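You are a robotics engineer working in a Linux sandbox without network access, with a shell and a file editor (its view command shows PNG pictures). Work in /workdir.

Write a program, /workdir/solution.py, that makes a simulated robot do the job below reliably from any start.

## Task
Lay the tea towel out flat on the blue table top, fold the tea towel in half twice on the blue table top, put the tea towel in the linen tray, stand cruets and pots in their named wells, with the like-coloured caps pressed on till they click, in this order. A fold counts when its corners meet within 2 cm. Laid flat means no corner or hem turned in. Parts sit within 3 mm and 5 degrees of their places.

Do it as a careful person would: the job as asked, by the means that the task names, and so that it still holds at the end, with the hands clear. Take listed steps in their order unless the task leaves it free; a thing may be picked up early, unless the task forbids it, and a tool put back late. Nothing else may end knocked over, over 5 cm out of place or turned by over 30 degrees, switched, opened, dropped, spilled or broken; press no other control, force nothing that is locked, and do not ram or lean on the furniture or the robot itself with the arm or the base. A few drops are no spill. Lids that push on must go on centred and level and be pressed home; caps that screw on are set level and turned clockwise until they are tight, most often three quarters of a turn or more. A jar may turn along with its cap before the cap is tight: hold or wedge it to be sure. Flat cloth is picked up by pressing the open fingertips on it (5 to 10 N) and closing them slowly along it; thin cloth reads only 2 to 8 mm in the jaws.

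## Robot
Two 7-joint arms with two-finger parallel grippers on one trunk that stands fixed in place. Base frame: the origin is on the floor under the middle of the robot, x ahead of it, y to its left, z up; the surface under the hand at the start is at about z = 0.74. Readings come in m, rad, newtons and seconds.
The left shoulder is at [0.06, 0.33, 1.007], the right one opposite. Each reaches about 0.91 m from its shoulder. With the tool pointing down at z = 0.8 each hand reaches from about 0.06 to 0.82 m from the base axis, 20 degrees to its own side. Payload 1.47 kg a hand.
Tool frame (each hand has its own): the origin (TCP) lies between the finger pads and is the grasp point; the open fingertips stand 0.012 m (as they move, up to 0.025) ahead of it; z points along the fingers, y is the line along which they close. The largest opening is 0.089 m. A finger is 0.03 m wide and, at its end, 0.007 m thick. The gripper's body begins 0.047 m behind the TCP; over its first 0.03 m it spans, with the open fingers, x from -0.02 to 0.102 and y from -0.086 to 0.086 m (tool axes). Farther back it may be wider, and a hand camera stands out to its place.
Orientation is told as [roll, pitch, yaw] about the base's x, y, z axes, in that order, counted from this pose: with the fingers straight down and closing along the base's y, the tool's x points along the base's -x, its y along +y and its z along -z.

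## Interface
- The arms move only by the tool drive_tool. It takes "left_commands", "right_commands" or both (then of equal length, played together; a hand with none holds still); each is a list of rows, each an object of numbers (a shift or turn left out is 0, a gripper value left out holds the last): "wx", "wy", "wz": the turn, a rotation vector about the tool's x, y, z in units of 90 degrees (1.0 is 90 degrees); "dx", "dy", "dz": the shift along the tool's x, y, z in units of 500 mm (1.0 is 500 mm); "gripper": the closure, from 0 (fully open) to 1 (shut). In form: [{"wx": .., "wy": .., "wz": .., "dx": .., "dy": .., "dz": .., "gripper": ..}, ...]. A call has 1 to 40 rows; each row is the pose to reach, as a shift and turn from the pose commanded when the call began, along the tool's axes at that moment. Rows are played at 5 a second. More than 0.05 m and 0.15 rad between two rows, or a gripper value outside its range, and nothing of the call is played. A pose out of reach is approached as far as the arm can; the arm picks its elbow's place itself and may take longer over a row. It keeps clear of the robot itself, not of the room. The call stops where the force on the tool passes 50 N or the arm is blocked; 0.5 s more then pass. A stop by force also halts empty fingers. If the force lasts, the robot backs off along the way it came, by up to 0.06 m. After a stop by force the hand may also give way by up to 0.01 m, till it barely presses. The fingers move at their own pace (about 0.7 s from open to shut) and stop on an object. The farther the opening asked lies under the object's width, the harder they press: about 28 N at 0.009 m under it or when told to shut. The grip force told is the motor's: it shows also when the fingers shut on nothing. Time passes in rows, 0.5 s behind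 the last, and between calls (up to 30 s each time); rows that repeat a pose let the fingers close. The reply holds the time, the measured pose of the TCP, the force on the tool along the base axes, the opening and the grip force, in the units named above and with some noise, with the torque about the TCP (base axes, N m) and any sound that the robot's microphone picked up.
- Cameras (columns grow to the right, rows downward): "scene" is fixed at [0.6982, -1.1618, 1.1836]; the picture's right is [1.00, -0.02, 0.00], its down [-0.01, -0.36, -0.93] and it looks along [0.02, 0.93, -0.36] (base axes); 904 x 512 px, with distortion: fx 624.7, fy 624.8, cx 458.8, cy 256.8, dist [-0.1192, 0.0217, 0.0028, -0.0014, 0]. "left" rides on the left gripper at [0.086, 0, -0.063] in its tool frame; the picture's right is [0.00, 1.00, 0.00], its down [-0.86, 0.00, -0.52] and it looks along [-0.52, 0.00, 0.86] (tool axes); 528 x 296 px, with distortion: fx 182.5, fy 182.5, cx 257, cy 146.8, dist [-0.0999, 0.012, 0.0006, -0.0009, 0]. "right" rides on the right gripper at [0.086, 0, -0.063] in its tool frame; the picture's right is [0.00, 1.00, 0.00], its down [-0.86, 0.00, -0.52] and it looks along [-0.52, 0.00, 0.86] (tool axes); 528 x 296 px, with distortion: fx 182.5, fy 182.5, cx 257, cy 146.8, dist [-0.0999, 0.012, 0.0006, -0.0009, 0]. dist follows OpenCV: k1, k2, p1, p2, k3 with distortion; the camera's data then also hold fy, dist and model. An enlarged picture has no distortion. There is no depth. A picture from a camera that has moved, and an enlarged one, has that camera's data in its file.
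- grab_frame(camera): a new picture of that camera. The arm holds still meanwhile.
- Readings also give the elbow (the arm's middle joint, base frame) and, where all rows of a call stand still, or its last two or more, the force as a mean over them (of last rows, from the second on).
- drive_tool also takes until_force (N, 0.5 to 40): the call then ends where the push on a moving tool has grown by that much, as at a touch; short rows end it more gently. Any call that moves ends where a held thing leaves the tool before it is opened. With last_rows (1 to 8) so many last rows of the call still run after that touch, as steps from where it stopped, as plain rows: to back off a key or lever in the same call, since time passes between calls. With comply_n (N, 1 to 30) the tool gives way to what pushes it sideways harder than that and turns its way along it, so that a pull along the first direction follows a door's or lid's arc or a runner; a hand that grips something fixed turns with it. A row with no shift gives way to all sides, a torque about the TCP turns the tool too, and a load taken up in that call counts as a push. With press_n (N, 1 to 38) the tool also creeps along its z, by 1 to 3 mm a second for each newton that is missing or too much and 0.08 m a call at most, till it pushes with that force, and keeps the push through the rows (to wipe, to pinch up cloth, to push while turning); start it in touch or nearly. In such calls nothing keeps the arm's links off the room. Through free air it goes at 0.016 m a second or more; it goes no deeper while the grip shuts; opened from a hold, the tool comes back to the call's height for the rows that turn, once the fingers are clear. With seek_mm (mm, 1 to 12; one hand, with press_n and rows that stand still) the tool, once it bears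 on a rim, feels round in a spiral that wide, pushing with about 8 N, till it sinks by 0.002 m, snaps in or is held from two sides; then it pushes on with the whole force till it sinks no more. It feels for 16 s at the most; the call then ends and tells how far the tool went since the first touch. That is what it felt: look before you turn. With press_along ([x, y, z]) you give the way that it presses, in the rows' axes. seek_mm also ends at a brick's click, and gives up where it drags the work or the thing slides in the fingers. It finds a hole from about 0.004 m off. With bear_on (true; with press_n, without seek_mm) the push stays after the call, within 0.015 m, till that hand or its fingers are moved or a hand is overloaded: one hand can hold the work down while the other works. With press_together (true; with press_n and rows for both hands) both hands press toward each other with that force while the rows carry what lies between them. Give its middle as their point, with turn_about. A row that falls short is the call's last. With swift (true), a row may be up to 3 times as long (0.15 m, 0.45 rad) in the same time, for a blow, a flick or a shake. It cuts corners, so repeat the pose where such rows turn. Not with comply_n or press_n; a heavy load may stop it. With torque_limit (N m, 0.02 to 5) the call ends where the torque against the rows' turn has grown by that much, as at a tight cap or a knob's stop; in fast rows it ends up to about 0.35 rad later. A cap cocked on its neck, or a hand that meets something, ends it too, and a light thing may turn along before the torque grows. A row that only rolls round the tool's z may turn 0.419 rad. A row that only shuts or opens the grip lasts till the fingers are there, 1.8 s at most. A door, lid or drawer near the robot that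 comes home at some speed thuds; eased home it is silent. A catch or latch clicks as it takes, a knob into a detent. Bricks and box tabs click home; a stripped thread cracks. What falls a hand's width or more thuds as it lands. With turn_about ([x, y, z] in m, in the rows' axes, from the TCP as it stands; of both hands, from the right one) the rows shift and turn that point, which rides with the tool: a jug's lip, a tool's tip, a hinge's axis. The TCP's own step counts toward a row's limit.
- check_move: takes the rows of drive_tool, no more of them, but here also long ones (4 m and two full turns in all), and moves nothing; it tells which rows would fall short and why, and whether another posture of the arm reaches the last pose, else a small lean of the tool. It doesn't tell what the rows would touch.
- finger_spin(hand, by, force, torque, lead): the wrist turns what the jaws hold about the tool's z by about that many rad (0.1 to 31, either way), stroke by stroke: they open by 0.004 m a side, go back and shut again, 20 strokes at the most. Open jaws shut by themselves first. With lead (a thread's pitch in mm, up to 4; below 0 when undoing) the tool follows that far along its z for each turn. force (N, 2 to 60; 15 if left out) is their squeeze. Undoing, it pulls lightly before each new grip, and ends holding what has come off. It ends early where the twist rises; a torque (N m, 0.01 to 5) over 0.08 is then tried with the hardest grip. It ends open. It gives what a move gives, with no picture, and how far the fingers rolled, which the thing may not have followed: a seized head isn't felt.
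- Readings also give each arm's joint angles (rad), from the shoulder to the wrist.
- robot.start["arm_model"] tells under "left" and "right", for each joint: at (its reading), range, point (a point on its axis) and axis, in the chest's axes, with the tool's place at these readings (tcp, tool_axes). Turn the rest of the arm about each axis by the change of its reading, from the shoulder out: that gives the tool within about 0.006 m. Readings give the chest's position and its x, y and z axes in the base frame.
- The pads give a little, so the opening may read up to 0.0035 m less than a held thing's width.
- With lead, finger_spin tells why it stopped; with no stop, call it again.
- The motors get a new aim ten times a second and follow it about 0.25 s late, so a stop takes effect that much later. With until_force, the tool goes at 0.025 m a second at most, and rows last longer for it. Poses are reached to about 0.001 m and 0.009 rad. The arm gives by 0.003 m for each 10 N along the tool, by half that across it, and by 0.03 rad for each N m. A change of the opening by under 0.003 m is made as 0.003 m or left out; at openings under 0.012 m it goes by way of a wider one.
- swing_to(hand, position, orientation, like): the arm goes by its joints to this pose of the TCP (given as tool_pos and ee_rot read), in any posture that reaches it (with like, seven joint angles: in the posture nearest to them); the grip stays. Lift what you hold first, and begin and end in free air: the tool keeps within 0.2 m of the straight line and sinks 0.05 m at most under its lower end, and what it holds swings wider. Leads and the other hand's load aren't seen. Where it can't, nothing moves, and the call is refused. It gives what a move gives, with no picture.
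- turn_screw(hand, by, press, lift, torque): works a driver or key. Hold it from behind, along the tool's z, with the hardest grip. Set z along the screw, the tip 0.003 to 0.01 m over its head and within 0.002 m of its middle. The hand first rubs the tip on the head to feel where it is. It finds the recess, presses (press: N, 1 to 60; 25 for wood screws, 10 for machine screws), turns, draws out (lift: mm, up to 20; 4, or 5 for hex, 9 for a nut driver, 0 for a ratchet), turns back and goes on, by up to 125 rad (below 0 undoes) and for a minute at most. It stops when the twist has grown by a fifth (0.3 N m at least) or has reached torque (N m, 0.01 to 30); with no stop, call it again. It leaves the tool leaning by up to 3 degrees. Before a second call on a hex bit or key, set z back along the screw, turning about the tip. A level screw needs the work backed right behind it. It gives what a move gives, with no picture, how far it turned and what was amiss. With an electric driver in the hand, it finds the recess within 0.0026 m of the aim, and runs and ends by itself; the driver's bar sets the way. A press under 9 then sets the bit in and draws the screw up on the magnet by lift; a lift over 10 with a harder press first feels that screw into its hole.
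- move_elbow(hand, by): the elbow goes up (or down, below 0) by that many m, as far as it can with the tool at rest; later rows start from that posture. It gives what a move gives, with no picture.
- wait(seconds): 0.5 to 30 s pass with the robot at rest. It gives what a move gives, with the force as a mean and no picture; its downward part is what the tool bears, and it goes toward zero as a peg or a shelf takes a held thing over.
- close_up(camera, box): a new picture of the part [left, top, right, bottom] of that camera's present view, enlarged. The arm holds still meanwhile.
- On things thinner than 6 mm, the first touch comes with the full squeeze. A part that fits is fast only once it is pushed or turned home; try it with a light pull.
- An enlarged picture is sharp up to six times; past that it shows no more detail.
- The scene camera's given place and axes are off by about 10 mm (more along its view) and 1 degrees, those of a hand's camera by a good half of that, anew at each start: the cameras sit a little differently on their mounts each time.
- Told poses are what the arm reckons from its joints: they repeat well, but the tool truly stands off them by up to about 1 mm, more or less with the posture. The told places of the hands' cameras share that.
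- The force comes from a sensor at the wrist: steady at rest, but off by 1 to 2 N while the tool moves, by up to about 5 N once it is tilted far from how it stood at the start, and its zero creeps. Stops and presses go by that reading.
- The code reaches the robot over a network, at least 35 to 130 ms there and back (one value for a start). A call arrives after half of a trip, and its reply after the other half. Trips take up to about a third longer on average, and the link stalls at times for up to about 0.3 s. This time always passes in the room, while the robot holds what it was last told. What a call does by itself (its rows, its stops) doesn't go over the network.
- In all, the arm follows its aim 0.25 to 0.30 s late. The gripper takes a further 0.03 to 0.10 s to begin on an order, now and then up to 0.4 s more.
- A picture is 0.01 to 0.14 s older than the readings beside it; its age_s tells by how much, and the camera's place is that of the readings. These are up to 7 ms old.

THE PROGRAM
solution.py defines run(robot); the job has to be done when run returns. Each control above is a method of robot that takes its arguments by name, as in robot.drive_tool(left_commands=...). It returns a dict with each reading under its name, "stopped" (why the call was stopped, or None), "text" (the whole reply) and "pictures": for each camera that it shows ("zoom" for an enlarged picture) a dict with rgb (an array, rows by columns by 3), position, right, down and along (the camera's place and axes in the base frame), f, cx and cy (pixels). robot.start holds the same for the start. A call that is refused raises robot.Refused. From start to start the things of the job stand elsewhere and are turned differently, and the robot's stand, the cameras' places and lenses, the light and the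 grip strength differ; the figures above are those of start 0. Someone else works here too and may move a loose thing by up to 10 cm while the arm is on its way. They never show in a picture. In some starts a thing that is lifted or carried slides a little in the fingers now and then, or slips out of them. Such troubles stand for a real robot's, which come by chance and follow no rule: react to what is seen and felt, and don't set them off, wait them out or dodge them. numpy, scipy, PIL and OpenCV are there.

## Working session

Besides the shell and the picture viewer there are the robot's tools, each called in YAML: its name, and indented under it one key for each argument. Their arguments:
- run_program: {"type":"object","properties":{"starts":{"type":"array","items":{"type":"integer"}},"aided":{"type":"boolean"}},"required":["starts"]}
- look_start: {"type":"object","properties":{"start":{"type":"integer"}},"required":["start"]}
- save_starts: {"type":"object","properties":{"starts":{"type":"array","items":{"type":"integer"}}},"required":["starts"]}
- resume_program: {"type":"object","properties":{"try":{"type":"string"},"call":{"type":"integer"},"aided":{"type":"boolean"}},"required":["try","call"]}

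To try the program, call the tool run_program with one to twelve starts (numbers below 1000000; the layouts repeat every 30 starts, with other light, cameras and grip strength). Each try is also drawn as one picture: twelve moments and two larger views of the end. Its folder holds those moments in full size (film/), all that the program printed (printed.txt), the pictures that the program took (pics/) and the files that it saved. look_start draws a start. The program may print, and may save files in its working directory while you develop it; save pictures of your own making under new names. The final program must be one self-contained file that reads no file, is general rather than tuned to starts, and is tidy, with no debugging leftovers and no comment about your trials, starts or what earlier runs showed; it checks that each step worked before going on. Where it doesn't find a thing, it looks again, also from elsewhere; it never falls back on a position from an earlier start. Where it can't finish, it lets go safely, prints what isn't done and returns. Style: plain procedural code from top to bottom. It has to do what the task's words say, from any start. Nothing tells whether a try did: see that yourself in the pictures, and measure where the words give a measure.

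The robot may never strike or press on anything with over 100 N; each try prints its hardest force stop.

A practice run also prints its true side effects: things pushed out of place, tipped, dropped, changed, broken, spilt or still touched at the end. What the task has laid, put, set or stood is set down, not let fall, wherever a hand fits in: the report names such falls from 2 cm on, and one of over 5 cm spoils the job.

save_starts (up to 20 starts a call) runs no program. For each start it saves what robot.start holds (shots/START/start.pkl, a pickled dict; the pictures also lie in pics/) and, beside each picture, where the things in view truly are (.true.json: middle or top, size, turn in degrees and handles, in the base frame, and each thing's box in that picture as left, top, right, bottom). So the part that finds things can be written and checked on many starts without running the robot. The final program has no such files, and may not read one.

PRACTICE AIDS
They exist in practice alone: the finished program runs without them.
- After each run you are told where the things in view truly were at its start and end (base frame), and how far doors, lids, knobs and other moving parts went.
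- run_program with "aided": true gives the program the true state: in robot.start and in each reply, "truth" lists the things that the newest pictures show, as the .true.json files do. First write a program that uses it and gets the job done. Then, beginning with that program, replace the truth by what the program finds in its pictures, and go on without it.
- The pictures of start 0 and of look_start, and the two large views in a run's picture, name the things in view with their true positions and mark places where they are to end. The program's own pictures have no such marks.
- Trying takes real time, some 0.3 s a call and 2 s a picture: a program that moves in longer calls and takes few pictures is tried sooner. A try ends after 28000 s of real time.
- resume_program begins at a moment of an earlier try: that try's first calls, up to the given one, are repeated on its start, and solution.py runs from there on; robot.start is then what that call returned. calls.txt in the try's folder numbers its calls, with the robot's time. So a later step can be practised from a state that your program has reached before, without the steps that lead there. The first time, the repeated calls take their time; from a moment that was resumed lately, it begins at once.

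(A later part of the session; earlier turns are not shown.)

```bash
cd /workdir && cat src/30_find.py src/35_survey.py
```

```text
# ---------------------------------------------------------------- finding things

CRUET = dict(radius=0.021, height=0.102, shoulder=0.07, grip=0.05, rims=((0.102, 0.0053), (0.102, 0.0075), (0.07, 0.021)))
POT = dict(radius=0.018, height=0.06, shoulder=0.05, grip=0.031, rims=((0.06, 0.012), (0.05, 0.018)))
CAP = dict(radius=0.0135, height=0.02, shoulder=0.02, grip=0.004, rims=((0.02, 0.0133),))
SHAPE = {"oil cruet": CRUET, "vinegar cruet": CRUET, "salt pot": POT, "pepper pot": POT, "green cap": CAP, "purple cap": CAP}
COLOUR = {"oil cruet": "green", "vinegar cruet": "purple", "salt pot": "cream", "pepper pot": "dark",
          "green cap": "green", "purple cap": "purple"}
TABLE_SIZE = (0.69, 1.09)
TRAY_SIZE, TRAY_HEIGHT = (0.32, 0.24), 0.05
STAND_SIZE, STAND_HEIGHT = (0.132, 0.14), 0.024
WELL_COLUMN, WELL_ROWS, LABEL_ROWS = 0.033, (0.04, -0.03), (0.008, -0.059)


def ramp(values, low, high):
    return np.clip((values - low) / (high - low), 0, 1)


def likeness(picture, colour):
    """How well each pixel fits a named colour, from 0 to 1."""
    red, blue, light = np.moveaxis(tints(picture), -1, 0)
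    hue, chroma = np.degrees(np.arctan2(blue, red)), np.hypot(red, blue)
    green = ramp(chroma, 0.15, 0.3) * ramp(np.abs(hue + 100), 36, 26)
    purple = ramp(chroma, 0.14, 0.26) * ramp(np.abs(hue - 35), 45, 32)
    if colour == "dark":
        step = int(picture["f"] / 22)
        around = cv2.resize(ndimage.percentile_filter(light[::step, ::step], 65, size=13), light.shape[::-1])
        return ramp(around - light, 0.25, 0.75) * (1 - green) * (1 - purple) * ramp(red, 0.7, 0.5)
    if colour == "cream":
        return ramp(chroma, 0.2, 0.3) * ramp(chroma, 0.68, 0.58) * ramp(np.abs(hue + 57), 22, 14) * ramp(light, -0.95, -0.7)
    if colour == "wood":
        return ramp(np.abs(hue + 50), 24, 16)
    if colour == "blue":
        return ramp(red - blue, 0.3, 0.18) * ramp(chroma, 0.28, 0.2) * ramp(light, -1.2, -0.9)
    return green if colour == "green" else purple


def mean_seen(samples, enough=0.5):
    """The mean, for each row of sampled points, over the views that show enough of the row."""
    total = weight = 0
    for values, seen in samples:
        counts = seen.mean(axis=-1) >= enough
        total = total + counts * (values * seen).sum(axis=-1) / np.maximum(seen.sum(axis=-1), 1)
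        weight = weight + counts
    return total / np.maximum(weight, 1)


def find_table(pictures):
    """The near right and the far left corner of the blue top."""
    views = [flatten(picture, likeness(picture, "blue"), (0.62, -0.3), 0.5, 0.003) for picture in pictures]
    labels = ndimage.label(tidy(mean_seen([(blue[..., None], seen[..., None]) for blue, seen, _ in views]) > 0.5, 5))[0]
    blue, grid = labels == 1 + np.argmax(np.bincount(labels.ravel())[1:]), views[0][2]
    fronts = np.where(blue, grid[..., 0], 9).min(axis=0)[blue.sum(axis=0) > 50]
    rights = np.where(blue, grid[..., 1], 9).min(axis=1)[blue.sum(axis=1) > 50]
    corner = np.array([np.percentile(fronts, 35), np.percentile(rights, 35)])
    return corner, corner + TABLE_SIZE


def on_table(points, margin):
    low, high = np.array(state["table"])
    return np.all((points[..., :2] > low + margin) & (points[..., :2] < high - margin), axis=-1)


def local(points, place):
    """Points in the axes of a place, which is (centre, yaw)."""
    return (np.asarray(points)[..., :2] - place[0]) @ np.stack([heading(place[1]), heading(place[1] + 90)], axis=1)


def spot(place, along, across, height=0.0):
    return above(place[0] + along * heading(place[1]) + across * heading(place[1] + 90), height)


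def clear_of(points, place, size):
    """How far points lie outside a rectangle."""
    beyond = np.abs(local(points, place)) - np.array(size) / 2
    return np.linalg.norm(np.maximum(beyond, 0), axis=-1) + np.minimum(beyond.max(axis=-1), 0)


def refine(score, start, reach, step):
    """The best parameters on ever finer grids round `start`, and their score."""
    best, reach, step = np.array(start, float), np.array(reach, float), np.array(step, float)
    for _ in range(3):
        trials = best + np.array(list(itertools.product(*[np.arange(-r, r + s / 2, s) for r, s in zip(reach, step)])))
        scores = score(trials)
        best, reach, step = trials[np.argmax(scores)], step, step / 3
    return best, scores.max()


def placed(points, trials):
    """A model's points at each of many places (x, y, yaw)."""
    return np.einsum("tij,pj->tpi", about_z(trials[:, 2:]), points) + (trials * [1, 1, 0])[:, None]


def table_points(step, margin=0.0):
    low, high = state["table"]
    return np.stack(np.meshgrid(*[np.arange(a + margin, b - margin, step) for a, b in zip(low, high)]), axis=-1).reshape(-1, 2)


def tinted(pictures, images, places, height):
    """Those of the places at which, at this height, some picture shows the colour."""
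    points = np.column_stack([places, np.full(len(places), TABLE_Z + height)])[None]
    return places[np.max([np.prod(sample(picture, image, points), axis=0)[0] for picture, image in zip(pictures, images)], axis=0) > 0.2]


def find_wooden(pictures, size, height, chroma, places):
    """Where among these places a wooden rectangle of this size and depth of colour lies, or None."""
    images = [likeness(picture, "wood") * ramp(np.linalg.norm(tints(picture)[..., :2], axis=-1), chroma - 0.06, chroma + 0.06)
              for picture in pictures]
    shares = np.linspace(-1, 1, 5)
    border = np.array([(a, b) for a in shares for b in shares if max(abs(a), abs(b)) == 1])
    inner, outer = [np.array([above(point, height) for margin in margins for point in border * (np.array(size) / 2 + margin)])
                    for margins in ((-0.003, -0.01, -0.025), (0.003, 0.01, 0.025))]

    def score(trials):
        insides, outsides = [[sample(picture, image, placed(points, trials)) for picture, image in zip(pictures, images)]
                             for points in (inner, outer)]
        return mean_seen(insides, 0.7) - mean_seen(outsides)

    trials = np.array([(*place, yaw) for place in tinted(pictures, images, places, height) for yaw in range(-90, 90, 10)])
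    if len(trials) == 0:
        return None
    best, fit = refine(score, trials[np.argmax(score(trials))], [0.016, 0.016, 9], [0.004, 0.004, 3])
    DEV["score"] = fit  #dev
    return (best[:2], best[2]) if fit > 0.55 else None


def find_tray(pictures):
    return find_wooden(pictures, TRAY_SIZE, TRAY_HEIGHT, 0.5, table_points(0.015, 0.11))


def find_stand(pictures):
    places = table_points(0.01, 0.05)
    return find_wooden(pictures, STAND_SIZE, STAND_HEIGHT, 0.3, places[clear_of(places, state["tray"], TRAY_SIZE) > 0.06])


def contrast(picture, image, inner, outer):
    """How sharply the image changes between pairs of points, as a mean over each row of pairs."""
    (one, seen), (two, _) = sample(picture, image, inner), sample(picture, image, outer)
    return mean_seen([(np.sqrt(np.linalg.norm(one - two, axis=-1)), seen)], 0.2)


def fit_stand(picture, place):
    """The stand's exact place, by where its outline parts wood from table."""
    colours, camera = cv2.GaussianBlur(tints(picture)[..., :2], (0, 0), 1.0), camera_of(picture)[0]
    inner, outer = [], []
    for normal in np.array([(1, 0), (0, 1), (-1, 0), (0, -1)]):
        middle = normal * STAND_SIZE / 2
        height = 0.0 if (local(camera, place) - middle) @ normal > 0 else STAND_HEIGHT
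        for share in np.linspace(-0.058, 0.058, 14):
            inner.append([*(middle + share * normal[::-1] - 0.0009 * normal), TABLE_Z + height])
            outer.append([*(middle + share * normal[::-1] + 0.0009 * normal), TABLE_Z + height])

    best, score = refine(lambda trials: contrast(picture, colours, placed(inner, trials), placed(outer, trials)),
                         [*place[0], place[1]], [0.012, 0.012, 8], [0.0015, 0.0015, 1.6])
    return (best[:2], best[2]), score


def read_labels(picture, place):
    """Turn the stand's place till its labels lie under its wells; tell the wells apart by the length of their names."""
    light = log_colours(picture["rgb"])[..., 2]

    def lettering(turned, column, row):
        patch = [[spot(turned, column + x, row + y, STAND_HEIGHT) for x in np.arange(-0.026, 0.0261, 0.001)]
                 for y in np.arange(-0.004, 0.0041, 0.001)]
        return (sample(picture, light, np.array(patch))[0] > wood + 0.4).any(axis=0).mean()

    top, seen, grid = flatten(picture, light, place[0], 0.06, 0.002, STAND_HEIGHT)
    wood = np.percentile(top[seen & (clear_of(grid, place, STAND_SIZE) < 0)], 65)
    readings = []
    for turn in (0, 90, 180, 270):
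        turned = (place[0], wrap(place[1] + turn))
        readings.append((np.array([[lettering(turned, side * WELL_COLUMN, row) for side in (-1, 1)] for row in LABEL_ROWS]), turned))
    lengths, place = max(readings, key=lambda reading: reading[0].min() + reading[0].mean())
    if lengths.min() < 0.2:
        raise Trouble("the names on the stand cannot be read")
    wells = {}
    for row, pair, names in zip(WELL_ROWS, lengths, (("oil cruet", "vinegar cruet"), ("salt pot", "pepper pot"))):
        wells.update({name: (WELL_COLUMN * (2 * side - 1), row) for name, side in zip(names, np.argsort(pair))})
    return place, wells


def behind_others(camera, points, name):
    """Which points line up, for a camera, with a taller thing whose place is known."""
    hidden = np.zeros(points.shape[:-1], bool)
    for other, place in state["things"].items():
        shape = SHAPE[other]
        if shape["height"] > SHAPE[name]["height"]:
            for height in np.linspace(0, shape["height"], 6):
                crossing = camera + (points - camera) * (camera[2] - TABLE_Z - height) / (camera[2] - points[..., 2:])
                hidden |= np.linalg.norm(crossing[..., :2] - place, axis=-1) < shape["radius"] * (1.15 if height < 0.09 else 0.7)
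    return hidden


def upright_fit(picture, image, name, places, floor):
    """For each place, how a thing standing there stands out in a likeness image, sampled over its body."""
    shape, camera = SHAPE[name], camera_of(picture)[0]
    radius, heights = shape["radius"], floor + shape["shoulder"] * np.array([0.2, 0.5, 0.8, 1.0])
    away = (places - camera[:2]) / (np.linalg.norm(places - camera[:2], axis=1, keepdims=True) + 1e-9)

    def values(offsets):
        points = np.stack([np.column_stack([places + ahead * away + aside * away[:, ::-1] * [1, -1], np.full(len(places), TABLE_Z + z)])
                           for ahead, aside, z in offsets], axis=1)
        found, seen = sample(picture, image, points)
        return found, seen & ~behind_others(camera, points, name)

    inside, seen = values([(0, side * 0.65 * radius, z) for z in heights for side in (-1, 0, 1)]
                          + [(-0.65 * radius, 0, heights[0]), (0.65 * radius, 0, heights[-1]), (0, 0, floor + 0.9 * shape["height"])])
    wide = radius + 0.006
    outside = values([(0, side * wide, z) for z in heights[1:] for side in (-1, 1)]
                     + [(-wide, 0, floor), (wide, 0, floor + shape["height"])] * 2)[0]
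    return inside - outside.mean(axis=1, keepdims=True), seen


def find_upright(pictures, name, near=(0.62, -0.2), reach=0.5):
    """Where on the open table, within reach of a point, a thing stands; None if it is not seen there."""
    images = [likeness(picture, COLOUR[name]) for picture in pictures]
    places = table_points(0.003, -0.01)
    places = places[(np.linalg.norm(places - near, axis=1) < reach) & (clear_of(places, state["tray"], TRAY_SIZE) > 0.005)
                    & (clear_of(places, state["stand"], STAND_SIZE) > 0.005)]
    places = tinted(pictures, images, places, SHAPE[name]["height"] / 3) if len(places) else places
    if len(places) == 0:
        return None
    scores = mean_seen([upright_fit(picture, image, name, places, 0.0) for picture, image in zip(pictures, images)], 0.6)
    best = (scores > scores.max() - 0.06) & (np.linalg.norm(places - places[np.argmax(scores)], axis=1) < 0.025)
    DEV["score"] = scores.max()  #dev
    return places[best].mean(axis=0) if scores.max() > 0.55 else None


def fit_upright(picture, name, place, floor=0.0):
    """The exact place of a round thing, by its rims and its outline."""
    shape, colours = SHAPE[name], log_colours(picture["rgb"])
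    facing = bearing(camera_of(picture)[0][:2] - place)
    marks = [(height, radius, angle) for height, radius in shape["rims"] for angle in range(0, 360, 10)]
    marks += [(height, shape["radius"], facing + angle) for height in np.linspace(0.4, 1, 8) * shape["shoulder"] for angle in (-85, 85)]
    marks += [(0, shape["radius"], facing + angle) for angle in range(-80, 81, 10) if floor == 0]
    inner, outer = [np.array([above((radius + offset) * heading(angle), floor + height) for height, radius, angle in marks])
                    for offset in (-0.0007, 0.0007)]

    def score(trials):
        shifts = np.column_stack([trials, np.zeros(len(trials))])[:, None]
        return contrast(picture, colours, inner + shifts, outer + shifts)

    return refine(score, place, [0.0099, 0.0099], [0.0009, 0.0009])[0]


# ---------------------------------------------------------------- getting to know the table

def search(hand, what, find, pictures=()):
    """Look from one place after another till `find` makes the thing out in the pictures."""
    found = find(pictures) if pictures else None
    for ahead, aside, height, azimuth in ((0.6, 0.33, 0.5, 0), (0.5, 0.42, 0.36, 70), (0.5, 0.15, 0.36, -70), (0.72, 0.3, 0.36, 0)):
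        if found is not None:
            return found
        fly({hand: view_pose(hand, (ahead, min(aside * SIDE[hand], 0.24)), height, azimuth)})
        found = find([snapshot(hand)])
    if found is None:
        raise Trouble(f"the {what} is not to be seen")
    return found


def close_view(hand, name, place, floor=0.0):
    shape = SHAPE[name]
    return enlargement(hand, np.vstack([ring(place, shape["radius"] + 0.025, floor + height) for height in (0, shape["height"])]))


def measure(picture, name):
    """The exact place of a thing that stands about where it was last seen, or None."""
    rough = find_upright([picture], name, state["things"][name], 0.025)
    return None if rough is None else fit_upright(picture, name, rough)


def sightings(hand, names):
    """The direction, in the camera's axes, to the top of each of these things that the hand can see."""
    for name in names:
        picture = close_view(hand, name, state["things"][name])
        place = measure(picture, name)
        DEV.setdefault("shots", []).append(dict(picture, tag="cal " + name, truth=DEV.get("truth")))  #dev
        if place is not None:
            origin, axes = camera_of(picture)
            yield name, picture, unit((above(place, SHAPE[name]["height"]) - origin) @ axes)


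def fit_mounts(seen):
    """Work out how the cameras sit on their mounts, so that all sightings agree on where the things stand."""
    names = list(state["things"])
    start = np.concatenate([np.zeros(12)] + [state["things"][name] for name in names])
    leeway = ([0.008] * 3 + [0.015] * 3) * 2 + [0.05] * 2 * len(names)

    def unpack(values):
        return dict(zip(HANDS, values[:12].reshape(2, 6))), dict(zip(names, values[12:].reshape(-1, 2)))

    def misses(values):
        mounts, places = unpack(values)
        found = [(values - start) / leeway]
        for name, picture, direction in seen:
            origin, axes = camera_of(picture, mounts[picture["hand"]])
            found.append((unit((above(places[name], SHAPE[name]["height"]) - origin) @ axes) - direction) / 0.0015)
        return np.concatenate(found)

    values = start
    for loss in ("soft_l1", "cauchy"):
        values = least_squares(misses, values, loss=loss, x_scale=0.01).x
    print("CAL", len(seen), np.round(np.linalg.norm(misses(values)[len(start):].reshape(-1, 3), axis=1) * 1.5).astype(int).tolist(), np.round(values[:12] * 1000))  #dev
    state["mount"], state["things"] = unpack(values)


def calibrate():
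    """Look at the small things from several sides with each hand, and correct the cameras by that."""
    seen = []
    for hand, count, middle in (("right", 6, (0.45, -0.33)), ("left", 3, (0.45, 0.0))):
        names = sorted(SHAPE, key=lambda name: distance(state["things"][name], middle))[:count]
        centre = np.mean([state["things"][name] for name in names[:count - 1]], axis=0)
        for azimuth, height in ((70, 0.28), (-20, 0.42), (-100, 0.28)):
            fly({hand: view_pose(hand, centre, height, azimuth)})
            seen += sightings(hand, names)
        rest(hand)
    fit_mounts(seen)


def locate_tray(pictures=()):
    centre = search("left", "linen tray", find_tray, pictures)[0]
    fly({"left": view_pose("left", (centre[0] - 0.02, min(centre[1], state["table"][1][1] - 0.27)), 0.45, 0)})
    state["tray"] = search("left", "linen tray", find_tray, [snapshot("left")])


def survey():
    """Find the table, the tray, the stand and the small things."""
    pictures = {hand: [] for hand in HANDS}
    for ahead, height in ((0.62, 0.55), (0.56, 0.32)):
        fly({hand: view_pose(hand, (ahead, aside), height, 0) for hand, aside in (("left", 0.24), ("right", -0.33))})
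        for hand in HANDS:
            pictures[hand].append(snapshot(hand))
    state["lens"] = {hand: pictures[hand][0] for hand in HANDS}
    state["blue"] = {hand: table_colour(pictures[hand][0]) for hand in HANDS}
    state["table"] = find_table(pictures["right"])
    state["tray"] = search("left", "linen tray", find_tray, pictures["left"])
    state["stand"] = search("right", "cruet stand", find_stand, pictures["right"])
    for name in SHAPE:
        state["things"][name] = search("right", name, lambda views: find_upright(views, name), pictures["right"])
    calibrate()
    state["table"] = find_table(pictures["right"])
    state["stand"] = find_stand(pictures["right"]) or state["stand"]
    locate_tray(pictures["left"])
```

```bash
cd /workdir && cat src/50_items.py; cat dev/85_fold_S.py
```

```text
# ---------------------------------------------------------------- cruets, pots and caps: planning

WELL_FLOOR = 0.007
CAP_SEAT = 0.09
CAP_FOR = {"oil cruet": "green cap", "vinegar cruet": "purple cap"}


def hand_points(gap):
    """Points on the fingers, the gripper's body and its camera, in the tool's axes."""
    fingers = [(x, side * (gap / 2 + out), z) for z, thick in ((0.025, 0.007), (0.005, 0.012), (-0.015, 0.02), (-0.035, 0.035))
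               for out in (0, thick) for x in (-0.015, 0, 0.015) for side in (-1, 1)]
    body = [(x, y, z) for x, z in ((-0.02, -0.047), (0.02, -0.047), (-0.038, -0.08), (-0.045, -0.13))
            for y in np.linspace(-0.075, 0.075, 7)]
    camera = [(x, y, -0.047) for x in (0.05, 0.075, 0.102) for y in (-0.025, 0, 0.025)]
    return np.array(fingers + body + camera)


def room_for(points, skipped):
    """How far points stay from the stand, the tray, a heaped towel and the small things that are not skipped."""
    heights = points[:, 2] - TABLE_Z
    gaps = [np.maximum(clear_of(points, state[kind], size), heights - height)
            for kind, size, height in (("stand", STAND_SIZE, STAND_HEIGHT - 0.006), ("tray", TRAY_SIZE, TRAY_HEIGHT))]
    if len(state["heap"]):
        gaps.append(np.maximum(np.linalg.norm(points[:, None, :2] - state["heap"], axis=-1).min(axis=1), heights - 0.03) + 0.003)
    for name, place in state["things"].items():
        shape, apart = SHAPE[name], np.linalg.norm(points[:, :2] - place, axis=1)
        if name not in skipped:
            gaps += [np.maximum(apart - shape["radius"], heights - shape["shoulder"] - 0.01),
                     np.maximum(apart - CAP["radius"], heights - shape["height"] - 0.009)]
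    return float(np.min(gaps))


def grasp_pose(name, foot, azimuth, tilt):
    """The pose in which the hand holds a thing whose foot is at this point."""
    axes, angle = attitude(azimuth, tilt), math.radians(tilt)
    height = SHAPE[name]["grip"] + 0.01 * math.cos(angle) + 0.015 * math.sin(angle)
    return foot + [0, 0, height] - (FINGERTIP - 0.01) * axes[:, 2], axes


def open_gap(name):
    return 2 * SHAPE[name]["radius"] + 0.016


def plan_move(name, goal):
    """The lean with which to move a thing, and the azimuths at which to take it and to set it down."""
    points = hand_points(open_gap(name))

    def best_side(foot, tilt):
        options = [(-1.0, 0)]
        for azimuth in range(-120, 121, 15):
            pose = grasp_pose(name, foot, azimuth, tilt)
            if not (too_far("right", pose) or too_far("right", raised(pose, 0.12)) or too_near("right", pose)):
                room = min(room_for(pose[0] + points @ pose[1].T, [name]), 0.01)
                options.append((room - 1e-5 * abs(azimuth - outward("right", foot)), azimuth))
        return max(options)

    plans = [(tilt, best_side(above(state["things"][name], 0), tilt), best_side(goal, tilt)) for tilt in range(0, 51, 10)]
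    tilt, taking, setting = max(plans, key=lambda plan: min(plan[1][0], plan[2][0]) - 5e-5 * plan[0])
    print("PLAN", name, tilt, np.round(taking[0] * 1000), taking[1], np.round(setting[0] * 1000), setting[1])  #dev
    if min(taking[0], setting[0]) < -0.006:
        raise Trouble(f"there is no room to move the {name}")
    return tilt, taking[1], setting[1]


def carrying_way(name, start, end):
    """Poses that take a held thing from over one pose to over another, no higher than what lies between asks."""
    foot = ring(state["things"][name], SHAPE[name]["radius"] + 0.004)
    points = np.vstack([hand_points(2 * SHAPE[name]["radius"]), (foot - start[0]) @ start[1]])
    for lift in np.arange(0.02, 0.15, 0.01):
        way = [raised(pose, max(start[0][2] + lift, end[0][2] + 0.035) - pose[0][2]) for pose in (start, end)]
        poses = [between(*way, share) for share in np.linspace(0, 1, 30)]
        if room_for(np.vstack([position + points @ axes.T for position, axes in poses]), [name]) > 0.014:
            break
    return way


# ---------------------------------------------------------------- cruets, pots and caps: handling

def holds(name):
    return abs(gap_of("right") - 2 * SHAPE[name]["radius"] + 0.001) < 0.005


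def locate(name):
    """Find a thing that is no longer where it was."""
    state["things"][name] = search("right", name, lambda views: find_upright(views, name), [snapshot("right")])


def pick(name, goal):
    """Take hold of a thing in a way that suits its goal; gives the pose that sets it down there."""
    for _ in range(5):
        tilt, taking, setting = plan_move(name, goal)
        fly({"right": raised(grasp_pose(name, above(state["things"][name], 0), taking, tilt), 0.08)}, gap=open_gap(name))
        place = measure(close_view("right", name, state["things"][name]), name)
        print("SEEN", name, None if place is None else miss(name, place))  #dev
        if place is None:
            locate(name)
            continue
        shifted, state["things"][name] = distance(place, state["things"][name]), place
        if shifted > 0.008:
            continue
        pose = grasp_pose(name, above(place, 0), taking, tilt)
        travel({"right": [raised(pose, SHAPE[name]["height"] - SHAPE[name]["grip"] + 0.01)]})
        if not travel({"right": [pose]}, step=0.005, until_force=5):
            play({"right": [(pose, 2 * SHAPE[name]["radius"] + 0.004)] * 2})
            set_gap(["right"], 2 * SHAPE[name]["radius"] - 0.01)
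            if holds(name):
                return grasp_pose(name, goal, setting, tilt)
            set_gap(["right"], open_gap(name) + 0.01)
    raise Trouble(f"the {name} could not be picked up")


def lower_till_touch(pose):
    """Sink gently to a little under a pose; gives how far above it the hand met something."""
    travel({"right": [raised(pose, height_over(pose)), raised(pose, -0.006)]}, step=0.0022, until_force=4)
    return height_over(pose)


def height_over(pose):
    return pose_of("right")[0][2] - pose[0][2]


def press_down(force, rows=3, **options):
    """Push straight down with a force; true if a click was heard."""
    pose = pose_of("right")
    heard = str(play({"right": [(pose, None)] * rows}, press_n=force, press_along=(-pose[1][2]).tolist(), **options).get("heard"))
    return "snap" in heard or "click" in heard


def contact_point(height):
    """Where, at this height, the held thing bears when it is pressed down lightly, told from force and torque."""
    free = call("wait", seconds=0.5)
    press_down(7, 5)
    force, torque = [np.subtract(state["reading"][key], free[key]) for key in ("right_mean force", "right_ft_torque")]
    position = pose_of("right")[0]
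    drop = TABLE_Z + height - position[2]
    print("FEEL", force, torque)  #dev
    return position[:2] + np.array([drop * force[0] - torque[1], drop * force[1] + torque[0]]) / max(force[2], 1.0)


def work_in(end, goal, rim, sense):
    """Lower a held thing into its seat; where it bears on the rim, shift it (`sense` 1: toward the contact) and try again."""
    height = lower_till_touch(end)
    print("TOUCH", round(height * 1000, 1))  #dev
    for _ in range(4):
        if height < 0.008:
            return True
        if DEV["id"] in (0, 10, 26):  #dev
            press_down(8, 8, comply_n=1)  #dev
            print("COMPLY", (pose_of("right")[0] - end[0]) * 1000, state["reading"]["right_force"])  #dev
            height = height_over(end)  #dev
            if height < 0.008: return True  #dev
        side = contact_point(rim) - goal[:2]
        shift = np.append(sense * 0.0012 * unit(side), 0)
        travel({"right": [raised(pose_of("right"), 0.004)]})
        end, goal = (end[0] + shift, end[1]), goal + shift
        height = lower_till_touch(end)
        print("NUDGE", side * 1000, round(height * 1000, 1))  #dev
    if height > 0.008:
        press_down(10, seek_mm=6)
        print("SEEK", [l for l in state["reading"]["text"].split("\n") if not l.startswith(("left", "right", "chest", "t:", "truth"))], (pose_of("right")[0] - end[0]) * 1000)  #dev
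    return height_over(end) < 0.008


def release(name):
    play({"right": [(raised(pose_of("right"), 0.001), open_gap(name) - 0.006)] * 4})
    travel({"right": [raised(pose_of("right"), SHAPE[name]["height"] - SHAPE[name]["grip"] + 0.015)]}, step=0.03)


def bring(name, goal):
    """Pick a thing up and carry it to just over its goal; gives the pose that sets it down there."""
    for _ in range(4):
        end = pick(name, goal)
        way = carrying_way(name, pose_of("right"), end)
        try:
            for poses, step in ((way[:1], 0.012), (way[1:] + [raised(end, 0.028)], 0.035)):
                travel({"right": poses}, step=step)
                if not holds(name):
                    raise Slipped
            state["things"][name] = goal[:2]
            return end
        except Slipped:
            print("SLIP", name, gap_of("right"), pose_of("right")[0], way[0][0])  #dev
            if gap_of("right") > 2 * SHAPE[name]["radius"] - 0.009:
                lower_till_touch(raised(pose_of("right"), TABLE_Z - goal[2] - height_over(end)))
            set_gap(["right"], open_gap(name) + 0.01)
            rise(["right"], SAFE_HEIGHT)
            snapshot("right"); report("slip")  #dev
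    raise Trouble(f"the {name} keeps slipping out of the fingers")


def move_on_table(name, place):
    lower_till_touch(bring(name, above(place, 0)))
    release(name)


def well(name, height=0.0):
    return spot(state["stand"], *state["wells"][name], height)


def locate_stand():
    """Measure the stand from above and read which well is which; gives the picture."""
    for _ in range(4):
        centre = state["stand"][0]
        fly({"right": view_pose("right", centre, 0.28)}, gap=FULL_GAP)
        picture = enlargement("right", ring(centre, 0.125, STAND_HEIGHT))
        DEV.setdefault("shots", []).append(dict(picture, tag="stand", truth=DEV.get("truth"), mount=state["mount"], blue=state["blue"]))  #dev
        rough = state["stand"] if state["wells"] else find_stand([picture])
        if rough is not None:
            if not state["wells"]:
                rough, state["wells"] = read_labels(picture, fit_stand(picture, rough)[0])
            place, sharpness = fit_stand(picture, rough)
            print("STAND", miss("wooden cruet stand", place[0]), round(sharpness, 2), round(place[1], 1))  #dev
            if sharpness > 0.25:
                state["stand"] = place
                return picture
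        state["wells"] = None
        state["stand"] = search("right", "cruet stand", find_stand, [snapshot("right")])
    raise Trouble("the cruet stand could not be measured")


def stand_in_well(name):
    goal = well(name, WELL_FLOOR)
    if not work_in(bring(name, goal), goal, STAND_HEIGHT, -1):
        print("NOT IN")  #dev
    release(name)


def put_cap_on(cruet):
    name, goal = CAP_FOR[cruet], well(cruet, WELL_FLOOR + CAP_SEAT)
    end = bring(name, goal)
    if not work_in(end, goal, WELL_FLOOR + CRUET["height"], 1):
        raise Trouble(f"the {name} does not go on")
    for force in (21, 26):
        clicked = press_down(force, 6)
        print("PRESS", force, clicked, round(height_over(end) * 1000, 1))  #dev
        if clicked:
            break
    release(name)


def fill_stand():
    """Stand the pots and cruets in their wells, the farther one of each pair first, and cap the cruets."""
    rest("left")
    locate_stand()
    for pair in (("salt pot", "pepper pot"), ("oil cruet", "vinegar cruet")):
        for name in sorted(pair, key=lambda name: -distance(well(name), SHOULDER["right"])):
            stand_in_well(name)
            locate_stand()
    for cruet in CAP_FOR:
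        put_cap_on(cruet)
        locate_stand()


# ---------------------------------------------------------------- making room for the towel

def plan_bay():
    """The place, between tray and stand, in which the towel is to be spread."""
    others = [rectangle(state[kind][0], size, state[kind][1]) for kind, size in (("tray", TRAY_SIZE), ("stand", STAND_SIZE))]

    def merit(place):
        outline = rectangle(place[0] + TOWEL_LENGTH / 2 * heading(place[1]), (TOWEL_LENGTH, TOWEL_WIDTH), place[1])
        room = [separation(outline, other) for other in others]
        reach = max(distance(outline[3], SHOULDER["left"]), distance(outline[2], SHOULDER["right"]))
        return min(*room, 0.04) + 0.1 * min(*room, 0.08) - 0.001 * abs(place[1]) - 0.02 * abs(place[0][1]) - max(0.0, reach - 0.88)

    front = max(state["table"][0][0] + 0.025, 0.31)
    state["bay"] = max(((np.array([front + TOWEL_WIDTH / 2 * abs(heading(yaw)[1]), y]), yaw)
                        for yaw in range(-16, 17, 4) for y in np.arange(-0.2, 0.2, 0.01)), key=merit)


def out_of_the_way(name, places):
    """By how much a thing standing at these places would be out of the way of the work on the towel."""
    margin = {0.02: 0.06, 0.06: 0.085, 0.102: 0.16}[SHAPE[name]["height"]]
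    room = clear_of(places, (bay(0.2, 0)[:2], state["bay"][1]), (0.7, TOWEL_WIDTH))
    return np.minimum(room, np.linalg.norm(places[:, None] - state["heap"], axis=-1).min(axis=1) + 0.02) - margin


def make_room():
    """Move the small things that are in the towel's way over to the right."""
    for name in sorted(SHAPE, key=lambda name: (-SHAPE[name]["height"], state["things"][name][1])):
        here = state["things"][name]
        if out_of_the_way(name, here[None])[0] < -0.01:
            places = table_points(0.01, 0.04)
            reach = np.linalg.norm(places - SHOULDER["right"][:2], axis=1)
            places = places[(reach > 0.3) & (reach < 0.72) & (places[:, 1] < bay(0.2, 0)[1])]
            apart = np.min([np.linalg.norm(places - place, axis=1) - 0.07 for other, place in state["things"].items() if other != name]
                           + [clear_of(places, state["stand"], STAND_SIZE) - 0.055], axis=0)
            merit = 2 * np.minimum(apart, 0) + np.minimum(out_of_the_way(name, places), 0) + 0.1 * np.minimum(apart, 0.03)
            move_on_table(name, places[np.argmax(merit - 0.02 * np.linalg.norm(places - here, axis=1))])


def towel():
    return next(t for t in DEV["truth"] if t["name"] == "tea towel")


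def true_corners():
    return np.array(towel()["own_corners"])[:, :2]


def zoom(at, w=70):
    pic = dict(DEV["scene"], hand="scene"); state["mount"]["scene"] = np.zeros(6)
    u = project(pic, np.asarray(at))
    x, y = int(np.clip(u[0] - w, 0, 903 - 2 * w)), int(np.clip(u[1] - w * 0.57, 0, 511 - w * 1.14))
    state["robot"].close_up(camera="scene", box=[x, y, x + 2 * w, int(y + w * 1.14)])


def inspect(tag, centre, radius):
    yaw = state["bay"][1]
    rest("right"); fly({"left": view_pose("left", centre, 0.45, yaw + 70)})
    picture = enlargement("left", ring(centre, radius))
    DEV.setdefault("shots", []).append(dict(picture, truth=DEV["truth"], tag=tag, blue=state["blue"]["left"], bay=state["bay"], table=state["table"], mount=state["mount"]))
    pickle.dump(DEV["shots"], open("shots.pkl", "wb"))
    print("LOOK", tag, np.round(in_bay(true_corners()) * 1000).astype(int).tolist(), towel()["lies_open"])
    return towel_outline(picture, centre, radius)


def draw_out(hands, way, reach=0.03, gap=0.014):
    rows = {}
    for hand in hands:
        position, axes = pose_of(hand)
        rows[hand] = [((position, axes), gap)] * 2 + [((position + share * reach * np.append(way, 0), axes), gap) for share in (0.2, 0.4, 0.6, 0.8, 1)]
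    play(rows)


def quad_of(outline):
    """Near left, near right, far right and far left corner of a roughly rectangular outline."""
    yaw = state["bay"][1] + wrap(cv2.minAreaRect(outline.astype(np.float32))[2] - state["bay"][1], 90)
    rough = [int(np.argmax(outline @ heading(yaw + angle))) for angle in (135, -135, -45, 45)]
    lines = []
    for a, b in zip(rough, np.roll(rough, -1)):
        way = outline[b] - outline[a]
        share, off = (outline - outline[a]) @ way / (way @ way), (outline - outline[a]) @ unit([-way[1], way[0]])
        side = outline[(share > 0.05) & (share < 0.95) & (np.abs(off) < 0.04)]
        lines.append(cv2.fitLine(side.astype(np.float32), cv2.DIST_L1, 0, 1e-4, 1e-3).ravel())
    return np.array([one[2:] + one[:2] * np.linalg.solve(np.stack([one[:2], -two[:2]], axis=1), two[2:] - one[2:])[0]
                     for one, two in zip(np.roll(lines, 1, axis=0), lines)])


def place_of(quad):
    """The middle and heading of a quadrilateral, its length along that heading and its width."""
    along, across = quad[2] + quad[3] - quad[0] - quad[1], quad[0] + quad[3] - quad[1] - quad[2]
    return (quad.mean(axis=0), bearing(along + [across[1], -across[0]])), np.linalg.norm(along) / 2, np.linalg.norm(across) / 2


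def work_jaws(drifts, first, last, force):
    """Press the fingertips down and move the jaws slowly from one opening to another, while each hand drifts."""
    shares = [0, 0, 0] + list(np.linspace(0, 1, round(abs(last - first) / 0.006) + 1)[1:]) + [1, 1]
    rows = {}
    for hand, drift in drifts.items():
        position, axes = pose_of(hand)
        rows[hand] = [((position + share * np.append(drift, 0) + 0.0001 * (1 + i % 2) * axes[:, 0], axes),
                       first + share * (last - first) if share else None) for i, share in enumerate(shares)]
    play(rows, press_n=force, press_along=(-axes[2]).tolist())


def touch_pose(hand, point, azimuth):
    pose = tip_pose(hand, above(point, 0.002), azimuth, level=True)
    return raised(pose, 0.015 * abs(pose[1][2, 0]))


def take_edge(points, inward, azimuths, gap, force):
    """Gather the cloth's edge at these points against a finger that stays where it is."""
    poses = {hand: touch_pose(hand, point + (0.01 + gap / 2) * inward, azimuths[hand]) for hand, point in points.items()}
    travel({hand: [raised(pose, 0.04), pose] for hand, pose in poses.items()}, gap=gap)
    work_jaws({hand: inward * gap / 2 for hand in points}, gap, 0.002, force)
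    squeeze(list(points), 0.0, 0.003)
    check_holds(*points)


def put_edge(points, inward, azimuths, gap):
    poses = {hand: touch_pose(hand, point + (0.01 + gap) * inward, azimuths[hand]) for hand, point in points.items()}
    travel({hand: [raised((pose[0] + 0.02 * np.append(inward, 0), pose[1]), 0.025), raised(pose, 0.007)] for hand, pose in poses.items()}, step=0.02)
    zoom(tip_of(hand := list(points)[-1]), 60)
    work_jaws({hand: -inward * (gap + 0.008) / 2 for hand in points}, gap_of(hand), gap + 0.008, 3)
    zoom(tip_of(hand), 60)
    rise(list(points), 0.12)


def near_hem(hem, width, radius=0.07):
    """The exact place of the near hem, from a close look at each of its corners."""
    corners = []
    for hand in HANDS:
        guess = spot(hem, 0, SIDE[hand] * width / 2)
        outline = towel_outline(enlargement(hand, ring(guess, radius)), guess, radius)
        corners.append(corner_toward(outline, heading(hem[1] + 135 * SIDE[hand]))[0])
    print("HEM", np.round(in_bay(np.array(corners)) * 1000).tolist())
    return np.mean(corners, axis=0), bearing(corners[0] - corners[1]) - 90


def fold(quad, gap=0.05, inset=0.035, force=6):
    place, length, width = place_of(quad)
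    half, span, hem = length / 2, width - 2 * inset, (quad[:2].mean(axis=0), place[1])

    def grip(hem):
        return ({hand: spot(hem, 0, SIDE[hand] * span / 2)[:2] for hand in HANDS}, heading(hem[1]), {hand: hem[1] + 90 * SIDE[hand] for hand in HANDS})

    def route(place, stations):
        return {hand: [(spot(place, a, SIDE[hand] * span / 2, h), place[1] + 90 * SIDE[hand]) for a, h in stations] for hand in HANDS}

    fly({hand: tip_pose(hand, *way[0]) for hand, way in route(hem, [(0.035, 0.1)]).items()}, gap=gap)
    hem = near_hem(hem, width)
    take_edge(*grip(hem), gap, force)
    zoom(tip_of("right"), 60)
    free = length - gap - 0.01
    origin, yaw = state["bay"]
    edge = (origin - heading(yaw) * (origin[0] - state["table"][0][0]) / heading(yaw)[0], 0)
    carry({hand: route(hem, [(0.06, 0.15)])[hand] + route(edge, [(-0.05, free + 0.01), (-0.05, free - 0.08)])[hand] for hand in HANDS}, step=0.04)
    zoom(above(edge[0], 0.1), 150)
    low = half - gap - 0.03
    carry(route(state["bay"], [(0.08, low + 0.05), (0.03 + free - 0.55 * low, low), (half + 0.02, low + 0.01), (half / 2 + 0.07, low / 2 + 0.02)]), step=0.03)
    zoom(tip_of("right") - [0, 0, 0.05], 90)
    hem = near_hem((bay(0.03, 0)[:2], yaw), width, 0.09)
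    put_edge(*grip(hem), gap)


def turn_packet(quad):
    centre, yaw = quad.mean(axis=0), bearing(quad[2:].mean(axis=0) - quad[:2].mean(axis=0))
    goal = np.array([max(state["table"][0][0] + 0.03, 0.4) + 0.16, centre[1] - 0.02])
    turn = state["bay"][1] - yaw - 90

    def poses(share, height=0.0):
        place = (centre + share * (goal - centre), yaw + share * turn)
        return {hand: tip_pose(hand, spot(place, -0.08 * SIDE[hand], 0.12 * SIDE[hand], height), place[1] + 45) for hand in HANDS}

    fly(poses(0, 0.03), gap=0.0)
    travel({hand: [pose] for hand, pose in poses(0, 0.006).items()})
    play({hand: [(poses(share, 0.006)[hand], None) for share in [0.001, 0.002, 0.003, 0.004] + list(np.linspace(0.02, 1, 26))] for hand in HANDS}, press_n=3)
    rise(HANDS, 0.12)


def put_in_tray(quad, gap=0.07):
    place, length, width = place_of(quad)
    side = spot(place, 0, width / 2)[:2]
    fly({"left": tip_pose("left", above(side, 0.1), place[1])})
    take_edge({"left": side}, heading(place[1] - 90), {"left": place[1]}, gap, 12)
    zoom(tip_of("left"), 70)
    tray = state["tray"]
    free = width - gap
    carry({"left": [(spot(place, 0, 0, 0.1), place[1]), (spot(place, 0, 0, free + 0.08), place[1]), (spot(tray, 0.09, 0, free + 0.08), tray[1] + 90), (spot(tray, 0.13, 0, free + 0.02), tray[1] + 90)]}, step=0.03)
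    zoom(tip_of("left") - [0, 0, 0.09], 90)
    carry({"left": [(spot(tray, 0.06, 0, free / 2 + 0.02), tray[1] + 90)]}, step=0.02)
    put_edge({"left": spot(tray, -width / 2 - 0.005, 0)[:2]}, heading(tray[1]), {"left": tray[1] + 90}, gap)
```

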